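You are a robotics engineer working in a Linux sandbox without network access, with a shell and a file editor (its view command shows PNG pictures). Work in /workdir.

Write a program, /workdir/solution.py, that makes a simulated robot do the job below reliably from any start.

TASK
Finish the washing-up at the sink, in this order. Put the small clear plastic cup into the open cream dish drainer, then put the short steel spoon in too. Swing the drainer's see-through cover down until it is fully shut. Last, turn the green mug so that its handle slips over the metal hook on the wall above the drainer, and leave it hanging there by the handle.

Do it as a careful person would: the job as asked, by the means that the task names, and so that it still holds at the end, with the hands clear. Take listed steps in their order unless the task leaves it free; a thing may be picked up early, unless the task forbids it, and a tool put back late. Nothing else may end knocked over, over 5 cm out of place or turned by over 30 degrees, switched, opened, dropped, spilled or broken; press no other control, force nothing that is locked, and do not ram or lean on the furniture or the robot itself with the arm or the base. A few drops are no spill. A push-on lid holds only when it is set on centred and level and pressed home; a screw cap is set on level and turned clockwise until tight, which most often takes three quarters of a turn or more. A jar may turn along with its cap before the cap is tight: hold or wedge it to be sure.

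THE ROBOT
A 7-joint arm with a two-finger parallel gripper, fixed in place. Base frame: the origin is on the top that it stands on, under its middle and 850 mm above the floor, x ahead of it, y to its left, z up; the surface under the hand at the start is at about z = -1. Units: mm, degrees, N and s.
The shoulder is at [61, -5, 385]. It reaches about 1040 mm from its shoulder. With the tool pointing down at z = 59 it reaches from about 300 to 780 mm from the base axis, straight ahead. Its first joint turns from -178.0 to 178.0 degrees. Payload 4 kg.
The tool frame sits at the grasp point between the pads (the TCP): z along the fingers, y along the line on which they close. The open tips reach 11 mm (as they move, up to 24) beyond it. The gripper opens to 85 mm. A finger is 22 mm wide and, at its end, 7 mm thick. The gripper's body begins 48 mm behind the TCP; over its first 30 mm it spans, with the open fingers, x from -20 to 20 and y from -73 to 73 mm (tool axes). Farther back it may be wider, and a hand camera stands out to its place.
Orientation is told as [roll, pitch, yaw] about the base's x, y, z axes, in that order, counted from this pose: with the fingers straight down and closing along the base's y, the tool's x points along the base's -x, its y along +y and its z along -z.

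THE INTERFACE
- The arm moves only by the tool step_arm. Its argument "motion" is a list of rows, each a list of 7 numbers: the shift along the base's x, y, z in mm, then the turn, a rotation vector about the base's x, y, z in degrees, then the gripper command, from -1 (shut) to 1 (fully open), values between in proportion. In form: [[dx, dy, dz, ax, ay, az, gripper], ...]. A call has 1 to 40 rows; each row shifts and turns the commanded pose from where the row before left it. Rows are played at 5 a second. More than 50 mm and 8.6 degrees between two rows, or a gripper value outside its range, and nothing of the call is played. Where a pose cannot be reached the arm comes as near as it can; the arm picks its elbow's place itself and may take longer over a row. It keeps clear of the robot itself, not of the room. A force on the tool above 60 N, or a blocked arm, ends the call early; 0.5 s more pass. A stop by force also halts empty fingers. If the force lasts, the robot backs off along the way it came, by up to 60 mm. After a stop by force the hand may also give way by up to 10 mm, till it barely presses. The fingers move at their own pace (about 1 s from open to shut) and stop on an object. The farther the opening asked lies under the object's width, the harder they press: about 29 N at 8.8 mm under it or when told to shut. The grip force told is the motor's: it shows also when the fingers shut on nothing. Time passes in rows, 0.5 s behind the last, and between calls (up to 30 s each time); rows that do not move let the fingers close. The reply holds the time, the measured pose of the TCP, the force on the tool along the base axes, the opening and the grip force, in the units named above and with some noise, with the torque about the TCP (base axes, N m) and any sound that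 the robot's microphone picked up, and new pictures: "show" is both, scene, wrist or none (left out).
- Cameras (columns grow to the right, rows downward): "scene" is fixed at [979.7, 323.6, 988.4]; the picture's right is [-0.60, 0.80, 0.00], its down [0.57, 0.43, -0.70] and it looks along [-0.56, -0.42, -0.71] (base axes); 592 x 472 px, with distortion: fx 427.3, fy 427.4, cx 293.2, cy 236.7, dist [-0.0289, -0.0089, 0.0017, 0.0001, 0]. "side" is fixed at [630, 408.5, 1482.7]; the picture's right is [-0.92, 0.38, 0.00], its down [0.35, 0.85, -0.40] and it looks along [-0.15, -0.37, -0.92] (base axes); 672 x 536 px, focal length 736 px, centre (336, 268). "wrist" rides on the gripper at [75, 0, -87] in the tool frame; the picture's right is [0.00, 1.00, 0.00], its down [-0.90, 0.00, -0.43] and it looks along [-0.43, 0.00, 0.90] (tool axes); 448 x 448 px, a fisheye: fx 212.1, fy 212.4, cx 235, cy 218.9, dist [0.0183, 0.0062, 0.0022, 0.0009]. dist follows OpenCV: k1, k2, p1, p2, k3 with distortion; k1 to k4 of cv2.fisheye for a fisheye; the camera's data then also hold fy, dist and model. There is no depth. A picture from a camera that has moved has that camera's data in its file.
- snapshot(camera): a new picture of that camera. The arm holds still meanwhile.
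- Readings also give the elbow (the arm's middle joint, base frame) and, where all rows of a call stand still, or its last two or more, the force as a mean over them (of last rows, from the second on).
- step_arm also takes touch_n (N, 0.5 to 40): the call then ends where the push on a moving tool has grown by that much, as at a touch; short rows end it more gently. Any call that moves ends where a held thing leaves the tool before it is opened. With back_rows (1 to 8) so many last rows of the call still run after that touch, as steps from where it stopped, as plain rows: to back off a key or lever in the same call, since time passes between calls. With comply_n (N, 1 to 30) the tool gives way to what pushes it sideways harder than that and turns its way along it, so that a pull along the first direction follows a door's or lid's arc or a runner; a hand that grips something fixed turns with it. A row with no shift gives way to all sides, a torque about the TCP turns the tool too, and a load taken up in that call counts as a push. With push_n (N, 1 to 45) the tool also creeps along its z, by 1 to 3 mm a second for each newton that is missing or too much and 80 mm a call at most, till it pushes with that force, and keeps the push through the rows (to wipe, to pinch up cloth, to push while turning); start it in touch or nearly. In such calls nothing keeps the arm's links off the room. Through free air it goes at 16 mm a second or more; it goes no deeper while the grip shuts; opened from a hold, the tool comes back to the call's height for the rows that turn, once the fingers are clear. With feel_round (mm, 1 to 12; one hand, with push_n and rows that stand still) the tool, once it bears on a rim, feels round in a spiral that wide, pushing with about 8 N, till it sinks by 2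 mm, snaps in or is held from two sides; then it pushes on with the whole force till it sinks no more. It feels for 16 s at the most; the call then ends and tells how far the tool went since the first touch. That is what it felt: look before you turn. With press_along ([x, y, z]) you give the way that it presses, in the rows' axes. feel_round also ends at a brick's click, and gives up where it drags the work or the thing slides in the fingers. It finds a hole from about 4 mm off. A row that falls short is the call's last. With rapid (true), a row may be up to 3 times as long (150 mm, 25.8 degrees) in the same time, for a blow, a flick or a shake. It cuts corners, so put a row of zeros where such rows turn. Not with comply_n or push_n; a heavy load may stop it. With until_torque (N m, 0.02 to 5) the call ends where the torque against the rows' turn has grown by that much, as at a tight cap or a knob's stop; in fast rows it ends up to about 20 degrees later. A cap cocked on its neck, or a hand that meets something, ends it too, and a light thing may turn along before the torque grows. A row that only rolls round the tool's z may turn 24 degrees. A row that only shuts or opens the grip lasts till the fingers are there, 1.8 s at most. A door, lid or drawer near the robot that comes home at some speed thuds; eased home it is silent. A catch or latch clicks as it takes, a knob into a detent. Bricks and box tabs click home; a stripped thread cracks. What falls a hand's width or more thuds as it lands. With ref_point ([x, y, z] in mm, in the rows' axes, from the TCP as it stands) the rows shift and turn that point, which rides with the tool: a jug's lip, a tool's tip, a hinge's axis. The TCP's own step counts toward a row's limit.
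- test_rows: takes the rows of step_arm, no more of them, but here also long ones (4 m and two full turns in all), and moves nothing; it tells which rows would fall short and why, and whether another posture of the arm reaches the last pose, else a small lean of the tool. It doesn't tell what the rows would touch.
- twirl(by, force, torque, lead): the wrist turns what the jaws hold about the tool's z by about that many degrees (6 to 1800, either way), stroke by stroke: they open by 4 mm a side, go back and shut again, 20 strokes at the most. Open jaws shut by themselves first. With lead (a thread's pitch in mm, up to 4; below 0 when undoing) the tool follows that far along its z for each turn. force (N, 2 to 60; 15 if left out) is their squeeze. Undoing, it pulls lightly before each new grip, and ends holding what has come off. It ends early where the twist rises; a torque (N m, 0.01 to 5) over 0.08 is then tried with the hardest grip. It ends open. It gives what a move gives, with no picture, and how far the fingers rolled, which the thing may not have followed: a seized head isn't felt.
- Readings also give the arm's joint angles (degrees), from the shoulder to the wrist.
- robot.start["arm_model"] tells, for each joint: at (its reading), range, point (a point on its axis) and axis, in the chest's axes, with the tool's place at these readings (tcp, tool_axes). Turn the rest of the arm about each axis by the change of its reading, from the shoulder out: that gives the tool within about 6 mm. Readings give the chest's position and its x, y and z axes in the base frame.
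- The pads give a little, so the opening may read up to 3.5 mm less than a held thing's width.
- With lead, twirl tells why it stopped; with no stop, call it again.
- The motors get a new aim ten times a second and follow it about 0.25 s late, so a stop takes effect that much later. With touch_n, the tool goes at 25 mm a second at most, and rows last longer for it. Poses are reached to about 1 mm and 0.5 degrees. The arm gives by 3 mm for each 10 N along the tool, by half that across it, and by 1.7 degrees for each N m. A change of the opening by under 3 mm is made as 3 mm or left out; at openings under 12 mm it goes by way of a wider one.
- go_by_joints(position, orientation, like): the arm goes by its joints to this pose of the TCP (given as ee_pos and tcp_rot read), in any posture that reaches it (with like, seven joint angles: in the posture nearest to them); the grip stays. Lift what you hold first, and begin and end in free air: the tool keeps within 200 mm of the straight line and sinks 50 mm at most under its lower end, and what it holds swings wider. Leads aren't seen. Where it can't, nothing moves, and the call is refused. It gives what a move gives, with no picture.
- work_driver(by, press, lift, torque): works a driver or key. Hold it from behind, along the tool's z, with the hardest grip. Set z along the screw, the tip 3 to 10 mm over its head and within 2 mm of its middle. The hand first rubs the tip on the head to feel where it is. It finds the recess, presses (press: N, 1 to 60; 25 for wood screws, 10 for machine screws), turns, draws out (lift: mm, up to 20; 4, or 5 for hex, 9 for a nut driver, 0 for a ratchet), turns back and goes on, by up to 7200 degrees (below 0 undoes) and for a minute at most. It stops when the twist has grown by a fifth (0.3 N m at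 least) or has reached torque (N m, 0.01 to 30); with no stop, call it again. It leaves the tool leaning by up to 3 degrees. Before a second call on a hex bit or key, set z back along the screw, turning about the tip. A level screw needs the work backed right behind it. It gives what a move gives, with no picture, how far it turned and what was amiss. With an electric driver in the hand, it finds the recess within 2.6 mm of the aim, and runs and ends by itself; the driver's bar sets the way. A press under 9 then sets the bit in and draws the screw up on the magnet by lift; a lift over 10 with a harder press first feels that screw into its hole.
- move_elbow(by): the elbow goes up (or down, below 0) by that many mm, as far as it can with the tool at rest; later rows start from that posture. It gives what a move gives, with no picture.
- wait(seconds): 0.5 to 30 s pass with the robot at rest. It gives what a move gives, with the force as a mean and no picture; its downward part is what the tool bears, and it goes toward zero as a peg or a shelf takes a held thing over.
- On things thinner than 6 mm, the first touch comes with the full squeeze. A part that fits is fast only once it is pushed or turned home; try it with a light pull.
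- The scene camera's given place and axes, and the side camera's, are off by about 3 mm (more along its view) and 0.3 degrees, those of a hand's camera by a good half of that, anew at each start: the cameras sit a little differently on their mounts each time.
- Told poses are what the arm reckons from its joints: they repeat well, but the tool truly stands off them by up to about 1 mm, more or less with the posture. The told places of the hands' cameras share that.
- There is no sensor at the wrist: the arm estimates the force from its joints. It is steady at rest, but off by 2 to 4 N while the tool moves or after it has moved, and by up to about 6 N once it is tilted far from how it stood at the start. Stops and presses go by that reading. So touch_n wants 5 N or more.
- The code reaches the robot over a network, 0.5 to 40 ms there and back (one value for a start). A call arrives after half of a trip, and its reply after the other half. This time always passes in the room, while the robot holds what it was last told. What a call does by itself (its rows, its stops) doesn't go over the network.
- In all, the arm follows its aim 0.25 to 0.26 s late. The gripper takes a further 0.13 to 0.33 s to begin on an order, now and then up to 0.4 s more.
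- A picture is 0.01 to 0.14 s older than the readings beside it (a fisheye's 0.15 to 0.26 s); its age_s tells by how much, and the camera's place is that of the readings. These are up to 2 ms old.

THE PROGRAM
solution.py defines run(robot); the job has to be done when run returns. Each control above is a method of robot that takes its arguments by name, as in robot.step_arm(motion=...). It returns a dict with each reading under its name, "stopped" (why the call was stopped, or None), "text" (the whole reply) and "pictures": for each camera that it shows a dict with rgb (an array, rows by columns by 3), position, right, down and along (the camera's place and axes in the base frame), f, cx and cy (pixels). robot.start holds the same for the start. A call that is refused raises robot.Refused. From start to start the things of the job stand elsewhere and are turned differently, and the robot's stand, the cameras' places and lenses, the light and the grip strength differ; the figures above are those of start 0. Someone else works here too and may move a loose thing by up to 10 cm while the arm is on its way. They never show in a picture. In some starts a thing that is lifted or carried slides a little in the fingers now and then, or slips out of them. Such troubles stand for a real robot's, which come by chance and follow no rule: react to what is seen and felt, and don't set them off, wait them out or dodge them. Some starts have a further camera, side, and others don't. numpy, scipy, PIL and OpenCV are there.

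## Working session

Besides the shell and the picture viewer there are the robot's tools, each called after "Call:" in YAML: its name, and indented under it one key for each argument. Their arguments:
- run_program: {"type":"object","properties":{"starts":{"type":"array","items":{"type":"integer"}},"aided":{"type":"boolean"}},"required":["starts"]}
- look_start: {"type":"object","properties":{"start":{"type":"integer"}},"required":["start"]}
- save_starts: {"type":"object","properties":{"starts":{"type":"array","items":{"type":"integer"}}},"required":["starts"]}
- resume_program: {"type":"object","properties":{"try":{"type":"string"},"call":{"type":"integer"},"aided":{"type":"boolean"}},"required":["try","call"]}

Start 0 reads:
time_s: 0.0
ee_pos: [346.5, 119.3, 489.2]
tcp_rot: [0.0, 0.0, 0.0]
wrist_force: [0.0, 0.0, 0.0]
wrist_torque: [0.0, 0.0, 0.0]
gripper_width: 85.1
grasp_force: 0.2
joint angles: [10.9, -0.2, -11.3, 91.5, 0.0, 88.8, 157.8]
elbow: [57.9, -6.0, 806.0]
chest position: [-0.1, -0.1, 384.9]
chest axes: [[1.0, 0.0, 0.0], [0.0, 1.0, 0.0], [0.0, 0.0, 1.0]]
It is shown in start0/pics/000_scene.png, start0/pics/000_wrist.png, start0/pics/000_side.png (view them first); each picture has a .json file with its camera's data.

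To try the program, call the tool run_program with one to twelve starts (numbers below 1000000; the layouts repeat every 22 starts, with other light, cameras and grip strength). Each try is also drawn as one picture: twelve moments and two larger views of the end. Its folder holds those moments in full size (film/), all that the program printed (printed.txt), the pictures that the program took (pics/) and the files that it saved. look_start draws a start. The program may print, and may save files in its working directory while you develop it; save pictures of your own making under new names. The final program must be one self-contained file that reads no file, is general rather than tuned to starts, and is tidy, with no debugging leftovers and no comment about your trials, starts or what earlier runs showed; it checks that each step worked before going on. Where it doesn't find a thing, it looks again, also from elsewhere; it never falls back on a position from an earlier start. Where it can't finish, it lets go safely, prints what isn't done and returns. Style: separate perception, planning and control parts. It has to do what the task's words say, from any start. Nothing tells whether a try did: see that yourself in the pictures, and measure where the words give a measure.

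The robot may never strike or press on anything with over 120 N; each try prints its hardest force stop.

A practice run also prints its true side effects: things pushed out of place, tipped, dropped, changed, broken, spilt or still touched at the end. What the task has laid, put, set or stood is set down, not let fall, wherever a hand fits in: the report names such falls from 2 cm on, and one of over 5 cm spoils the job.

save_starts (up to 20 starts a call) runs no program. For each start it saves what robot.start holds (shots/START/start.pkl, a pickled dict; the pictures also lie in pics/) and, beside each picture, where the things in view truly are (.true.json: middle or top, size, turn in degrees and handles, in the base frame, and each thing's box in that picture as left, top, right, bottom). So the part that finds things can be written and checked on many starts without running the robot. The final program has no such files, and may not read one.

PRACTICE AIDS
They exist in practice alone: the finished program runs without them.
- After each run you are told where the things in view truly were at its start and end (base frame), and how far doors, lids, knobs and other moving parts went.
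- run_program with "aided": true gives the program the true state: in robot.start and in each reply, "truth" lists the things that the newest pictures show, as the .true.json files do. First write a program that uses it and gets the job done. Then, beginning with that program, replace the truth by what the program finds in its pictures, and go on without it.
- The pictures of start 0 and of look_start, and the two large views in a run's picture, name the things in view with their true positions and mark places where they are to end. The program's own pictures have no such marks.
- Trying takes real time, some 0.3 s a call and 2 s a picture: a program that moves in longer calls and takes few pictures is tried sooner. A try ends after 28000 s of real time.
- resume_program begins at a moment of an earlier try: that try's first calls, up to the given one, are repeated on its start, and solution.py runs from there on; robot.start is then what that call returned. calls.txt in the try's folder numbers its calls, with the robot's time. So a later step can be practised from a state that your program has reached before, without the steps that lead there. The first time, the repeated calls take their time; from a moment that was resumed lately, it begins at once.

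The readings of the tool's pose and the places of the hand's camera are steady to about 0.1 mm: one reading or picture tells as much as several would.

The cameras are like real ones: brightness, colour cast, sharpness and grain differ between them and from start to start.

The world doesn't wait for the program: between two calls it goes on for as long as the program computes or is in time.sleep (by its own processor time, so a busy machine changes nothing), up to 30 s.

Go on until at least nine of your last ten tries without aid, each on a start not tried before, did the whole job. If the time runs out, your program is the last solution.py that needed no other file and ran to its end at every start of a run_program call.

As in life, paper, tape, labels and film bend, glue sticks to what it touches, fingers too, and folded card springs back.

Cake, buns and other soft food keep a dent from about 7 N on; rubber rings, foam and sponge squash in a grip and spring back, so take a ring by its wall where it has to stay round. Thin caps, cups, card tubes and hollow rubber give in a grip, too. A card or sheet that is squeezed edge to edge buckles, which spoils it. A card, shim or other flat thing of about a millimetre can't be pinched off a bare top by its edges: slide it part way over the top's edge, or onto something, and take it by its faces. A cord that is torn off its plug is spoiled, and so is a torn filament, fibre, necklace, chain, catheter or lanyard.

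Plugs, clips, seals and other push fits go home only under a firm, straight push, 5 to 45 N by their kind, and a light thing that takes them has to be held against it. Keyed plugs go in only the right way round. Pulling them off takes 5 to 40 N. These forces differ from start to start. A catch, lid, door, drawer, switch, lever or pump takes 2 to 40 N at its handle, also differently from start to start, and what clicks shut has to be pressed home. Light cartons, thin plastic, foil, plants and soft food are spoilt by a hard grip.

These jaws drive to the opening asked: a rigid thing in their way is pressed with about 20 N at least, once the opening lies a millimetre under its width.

```bash
cd /workdir && ls -laR . | head -50 && cat start0/pics/*.json; nproc; free -g; python3 -c "import cv2, numpy, scipy; print(cv2.__version__, numpy.__version__, scipy.__version__)"; pip list 2>/dev/null
```

```text
.:
total 16
drwxr-xr-x  4 agent agent 4096 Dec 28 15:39 .
drwxr-xr-x 22 root  root  4096 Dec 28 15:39 ..
drwxr-xr-x  2 agent agent 4096 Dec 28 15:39 pics
drwxr-xr-x  3 agent agent 4096 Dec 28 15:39 start0

./pics:
total 8
drwxr-xr-x 2 agent agent 4096 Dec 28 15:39 .
drwxr-xr-x 4 agent agent 4096 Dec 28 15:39 ..

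./start0:
total 12
drwxr-xr-x 3 agent agent 4096 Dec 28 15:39 .
drwxr-xr-x 4 agent agent 4096 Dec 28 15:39 ..
drwxr-xr-x 2 agent agent 4096 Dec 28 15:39 pics

./start0/pics:
total 1128
drwxr-xr-x 2 agent agent   4096 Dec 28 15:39 .
drwxr-xr-x 3 agent agent   4096 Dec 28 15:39 ..
-rw-r--r-- 1 agent agent    266 Jan  1  1970 000_scene.json
-rw-r--r-- 1 agent agent 377121 Jan  1  1970 000_scene.png
-rw-r--r-- 1 agent agent    195 Jan  1  1970 000_side.json
-rw-r--r-- 1 agent agent 504170 Jan  1  1970 000_side.png
-rw-r--r-- 1 agent agent    262 Jan  1  1970 000_wrist.json
-rw-r--r-- 1 agent agent 244134 Jan  1  1970 000_wrist.png
{"position": [979.7, 323.6, 988.4], "right": [-0.6, 0.8, 0.0], "down": [0.5674, 0.4256, -0.7049], "along": [-0.564, -0.423, -0.7093], "f": 427.3, "cx": 293.2, "cy": 236.7, "fy": 427.4, "dist": [-0.0289, -0.0089, 0.0017, 0.0001, 0], "model": "radial", "age_s": 0.036}{"position": [630.0, 408.5, 1482.7], "right": [-0.9239, 0.3826, 0.0], "down": [0.3502, 0.8458, -0.4025], "along": [-0.154, -0.3719, -0.9154], "f": 736.3, "cx": 336.0, "cy": 268.0, "age_s": 0.033}{"position": [272.0, 119.3, 577.0], "right": [0.0003, 1.0, 0.0], "down": [0.9027, -0.0002, 0.4304], "along": [0.4304, -0.0, -0.9027], "f": 212.1, "cx": 235.0, "cy": 218.9, "fy": 212.4, "dist": [0.0183, 0.0062, 0.0022, 0.0009], "model": "fisheye", "age_s": 0.181}2
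               total        used        free      shared  buff/cache   available
Mem:               3           0           3           0           0           3
Swap:              0           0           0
4.12.0 2.3.5 1.16.1
```

View /workdir/start0/pics/000_scene.png

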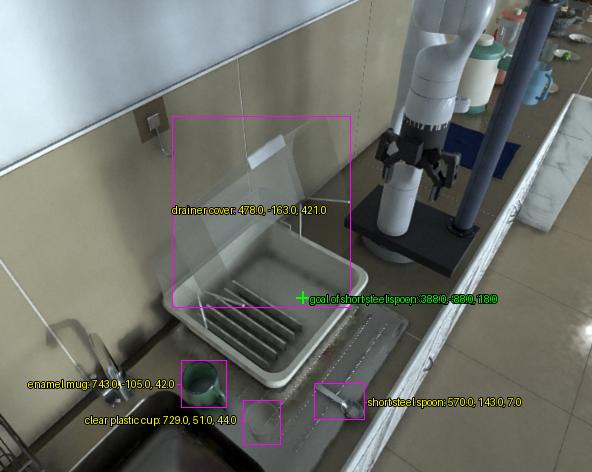

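View /workdir/start0/pics/000_wrist.png

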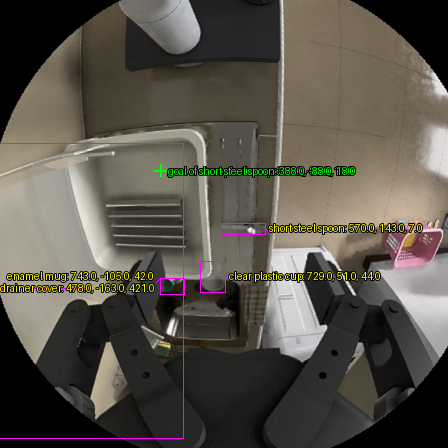

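View /workdir/start0/pics/000_side.png

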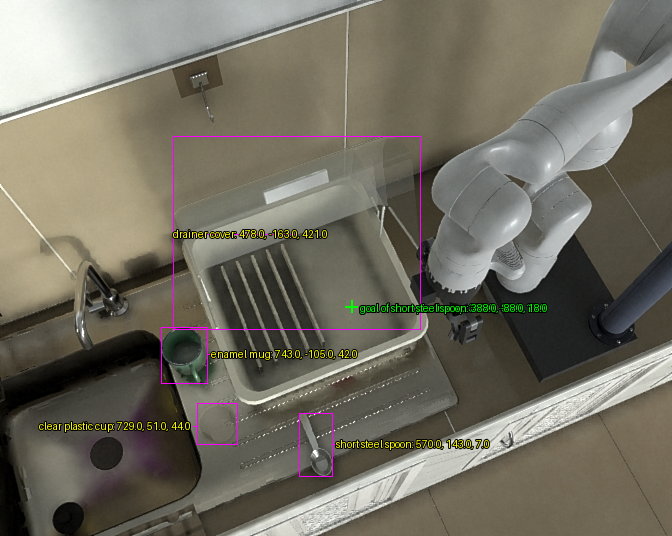

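Call:
save_starts:
  starts: [0,1,2,3,4,5,6,7,8,9,10,11,12,13,14,15,16,17,18,19]

```text
shots/0: start.pkl, pics/000_scene.true.json, pics/000_wrist.true.json, pics/000_side.true.json
shots/1: start.pkl, pics/000_scene.true.json, pics/000_wrist.true.json, pics/000_side.true.json
shots/2: start.pkl, pics/000_scene.true.json, pics/000_wrist.true.json, pics/000_side.true.json
shots/3: start.pkl, pics/000_scene.true.json, pics/000_wrist.true.json, pics/000_side.true.json
shots/4: start.pkl, pics/000_scene.true.json, pics/000_wrist.true.json, pics/000_side.true.json
shots/5: start.pkl, pics/000_scene.true.json, pics/000_wrist.true.json, pics/000_side.true.json
shots/6: start.pkl, pics/000_scene.true.json, pics/000_wrist.true.json, pics/000_side.true.json
shots/7: start.pkl, pics/000_scene.true.json, pics/000_wrist.true.json, pics/000_side.true.json
shots/8: start.pkl, pics/000_scene.true.json, pics/000_wrist.true.json, pics/000_side.true.json
shots/9: start.pkl, pics/000_scene.true.json, pics/000_wrist.true.json, pics/000_side.true.json
shots/10: start.pkl, pics/000_scene.true.json, pics/000_wrist.true.json, pics/000_side.true.json
shots/11: start.pkl, pics/000_scene.true.json, pics/000_wrist.true.json, pics/000_side.true.json
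shots/12: start.pkl, pics/000_scene.true.json, pics/000_wrist.true.json, pics/000_side.true.json
shots/13: start.pkl, pics/000_scene.true.json, pics/000_wrist.true.json, pics/000_side.true.json
shots/14: start.pkl, pics/000_scene.true.json, pics/000_wrist.true.json, pics/000_side.true.json
shots/15: start.pkl, pics/000_scene.true.json, pics/000_wrist.true.json, pics/000_side.true.json
shots/16: start.pkl, pics/000_scene.true.json, pics/000_wrist.true.json, pics/000_side.true.json
shots/17: start.pkl, pics/000_scene.true.json, pics/000_wrist.true.json, pics/000_side.true.json
shots/18: start.pkl, pics/000_scene.true.json, pics/000_wrist.true.json, pics/000_side.true.json
shots/19: start.pkl, pics/000_scene.true.json, pics/000_wrist.true.json, pics/000_side.true.json
```

```bash
cd /workdir && ls -R shots | head -40; ls pics | head
```

```text
shots:
0
1
10
11
12
13
14
15
16
17
18
19
2
3
4
5
6
7
8
9

shots/0:
pics
start.pkl

shots/0/pics:
000_scene.json
000_scene.png
000_scene.true.json
000_side.json
000_side.png
000_side.true.json
000_wrist.json
000_wrist.png
000_wrist.true.json

shots/1:
pics
start.pkl
```

```bash
cd /workdir && cat shots/0/pics/000_scene.true.json; echo; python3 -c "
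import pickle
s=pickle.load(open('shots/0/start.pkl','rb'))
for k,v in s.items():
    if k=='pictures':
        for c,p in v.items():
            print(c,{a:(b.shape if hasattr(b,'shape') and b.ndim>1 else b) for a,b in p.items()})
    else: print(k,':',v)
"; ls shots/*/pics | grep -c side.png
```

```text
{"time_s": 0.0, "things": [{"name": "clear plastic cup", "centre": [729.0, 51.0, 44.0], "size": [76.0, 74.0, 81.0], "yaw": -93.0, "tilt": 0, "foot_top_z": [3.0, 84.0], "box": [243, 400, 280, 444]}, {"name": "dish drainer", "top": [388.0, -88.0, 18.0], "size": [180.0, 130.0], "yaw": -90.0}, {"name": "short steel spoon", "centre": [570.0, 143.0, 7.0], "size": [40.0, 127.0, 11.0], "yaw": 0.0, "tilt": 4, "foot_top_z": [-3.0, 17.0], "box": [314, 383, 364, 419]}, {"name": "drainer cover", "centre": [478.0, -163.0, 421.0], "handles": [[478.0, -118.0, 545.0]], "moves": "turns", "axis": [1.0, 0.0, 0.0], "pivot": [478.0, -168.0, 279.0], "now": 112.0, "shut_open": [0.0, 112.0], "box": [172, 116, 350, 307]}, {"name": "enamel mug", "centre": [743.0, -105.0, 42.0], "size": [111.0, 80.0, 78.0], "yaw": 95.0, "tilt": 0, "foot_top_z": [3.0, 81.0], "box": [181, 360, 226, 407]}, {"name": "drainer wall hook", "top": [550.0, -318.0, 486.0], "size": [8.0, 28.0], "yaw": -180.0}]}
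stopped : None
text : time_s: 0.0
ee_pos: [346.5, 119.3, 489.2]
tcp_rot: [0.0, 0.0, 0.0]
wrist_force: [0.0, 0.0, 0.0]
wrist_torque: [0.0, 0.0, 0.0]
gripper_width: 85.1
grasp_force: 0.2
joint angles: [10.9, -0.2, -11.3, 91.5, 0.0, 88.8, 157.8]
elbow: [57.9, -6.0, 806.0]
chest position: [-0.1, -0.1, 384.9]
chest axes: [[1.0, 0.0, 0.0], [0.0, 1.0, 0.0], [0.0, 0.0, 1.0]]
time_s : 0.0
ee_pos : [346.5, 119.3, 489.2]
tcp_rot : [0.0, 0.0, 0.0]
wrist_force : [0.0, 0.0, 0.0]
wrist_torque : [0.0, 0.0, 0.0]
gripper_width : 85.1
grasp_force : 0.2
joint angles : [10.9, -0.2, -11.3, 91.5, 0.0, 88.8, 157.8]
elbow : [57.9, -6.0, 806.0]
chest position : [-0.1, -0.1, 384.9]
chest axes : [[1.0, 0.0, 0.0], [0.0, 1.0, 0.0], [0.0, 0.0, 1.0]]
scene {'position': array([979.7, 323.6, 988.4]), 'right': array([-0.6,  0.8,  0. ]), 'down': array([ 0.5674,  0.4256, -0.7049]), 'along': array([-0.564 , -0.423 , -0.7093]), 'f': 427.3, 'cx': 293.2, 'cy': 236.7, 'fy': 427.4, 'dist': array([-0.0289, -0.0089,  0.0017,  0.0001,  0.    ]), 'model': 'radial', 'age_s': 0.036, 'rgb': (472, 592, 3)}
wrist {'position': array([272. , 119.3, 577. ]), 'right': array([3.e-04, 1.e+00, 0.e+00]), 'down': array([ 9.027e-01, -2.000e-04,  4.304e-01]), 'along': array([ 0.4304, -0.    , -0.9027]), 'f': 212.1, 'cx': 235.0, 'cy': 218.9, 'fy': 212.4, 'dist': array([0.0183, 0.0062, 0.0022, 0.0009]), 'model': 'fisheye', 'age_s': 0.181, 'rgb': (448, 448, 3)}
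side {'position': array([ 630. ,  408.5, 1482.7]), 'right': array([-0.9239,  0.3826,  0.    ]), 'down': array([ 0.3502,  0.8458, -0.4025]), 'along': array([-0.154 , -0.3719, -0.9154]), 'f': 736.3, 'cx': 336.0, 'cy': 268.0, 'age_s': 0.033, 'rgb': (536, 672, 3)}
arm_model : {'at': [10.91, -0.24, -11.34, 91.47, -0.03, 88.78, 157.78], 'range': [[-175.0, 175.0], [-126.0, 126.0], [-175.0, 175.0], [2.0, 145.0], [-175.0, 175.0], [-117.0, 117.0], [-175.0, 175.0]], 'point': [[60.0, 0.0, -128.3], [61.0, -5.3, 0.0], [61.4, -11.7, 210.4], [58.1, -6.0, 420.8], [248.5, 78.8, 416.3], [346.5, 119.1, 414.0], [346.4, 119.2, 246.6]], 'axis': [[0.0, 0.0, 1.0], [-0.1892, 0.9819, 0.0], [0.0042, 0.0008, -1.0], [-0.3786, 0.9256, -0.0008], [-0.9253, -0.3785, 0.0215], [-0.3786, 0.9256, -0.0003], [0.0, 0.0003, 1.0]], 'slides': [False, False, False, False, False, False, False], 'tcp': [346.4, 119.2, 104.5], 'tool_axes': [[-1.0, -0.0005, 0.0], [-0.0005, 1.0, -0.0003], [0.0, -0.0003, -1.0]]}
20
```

Call:
save_starts:
  starts: [20,21,22,23,24,25,26,27]

```text
shots/20: start.pkl, pics/000_scene.true.json, pics/000_wrist.true.json, pics/000_side.true.json
shots/21: start.pkl, pics/000_scene.true.json, pics/000_wrist.true.json, pics/000_side.true.json
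shots/22: start.pkl, pics/000_scene.true.json, pics/000_wrist.true.json, pics/000_side.true.json
shots/23: start.pkl, pics/000_scene.true.json, pics/000_wrist.true.json, pics/000_side.true.json
shots/24: start.pkl, pics/000_scene.true.json, pics/000_wrist.true.json, pics/000_side.true.json
shots/25: start.pkl, pics/000_scene.true.json, pics/000_wrist.true.json, pics/000_side.true.json
shots/26: start.pkl, pics/000_scene.true.json, pics/000_wrist.true.json, pics/000_side.true.json
shots/27: start.pkl, pics/000_scene.true.json, pics/000_wrist.true.json, pics/000_side.true.json
```

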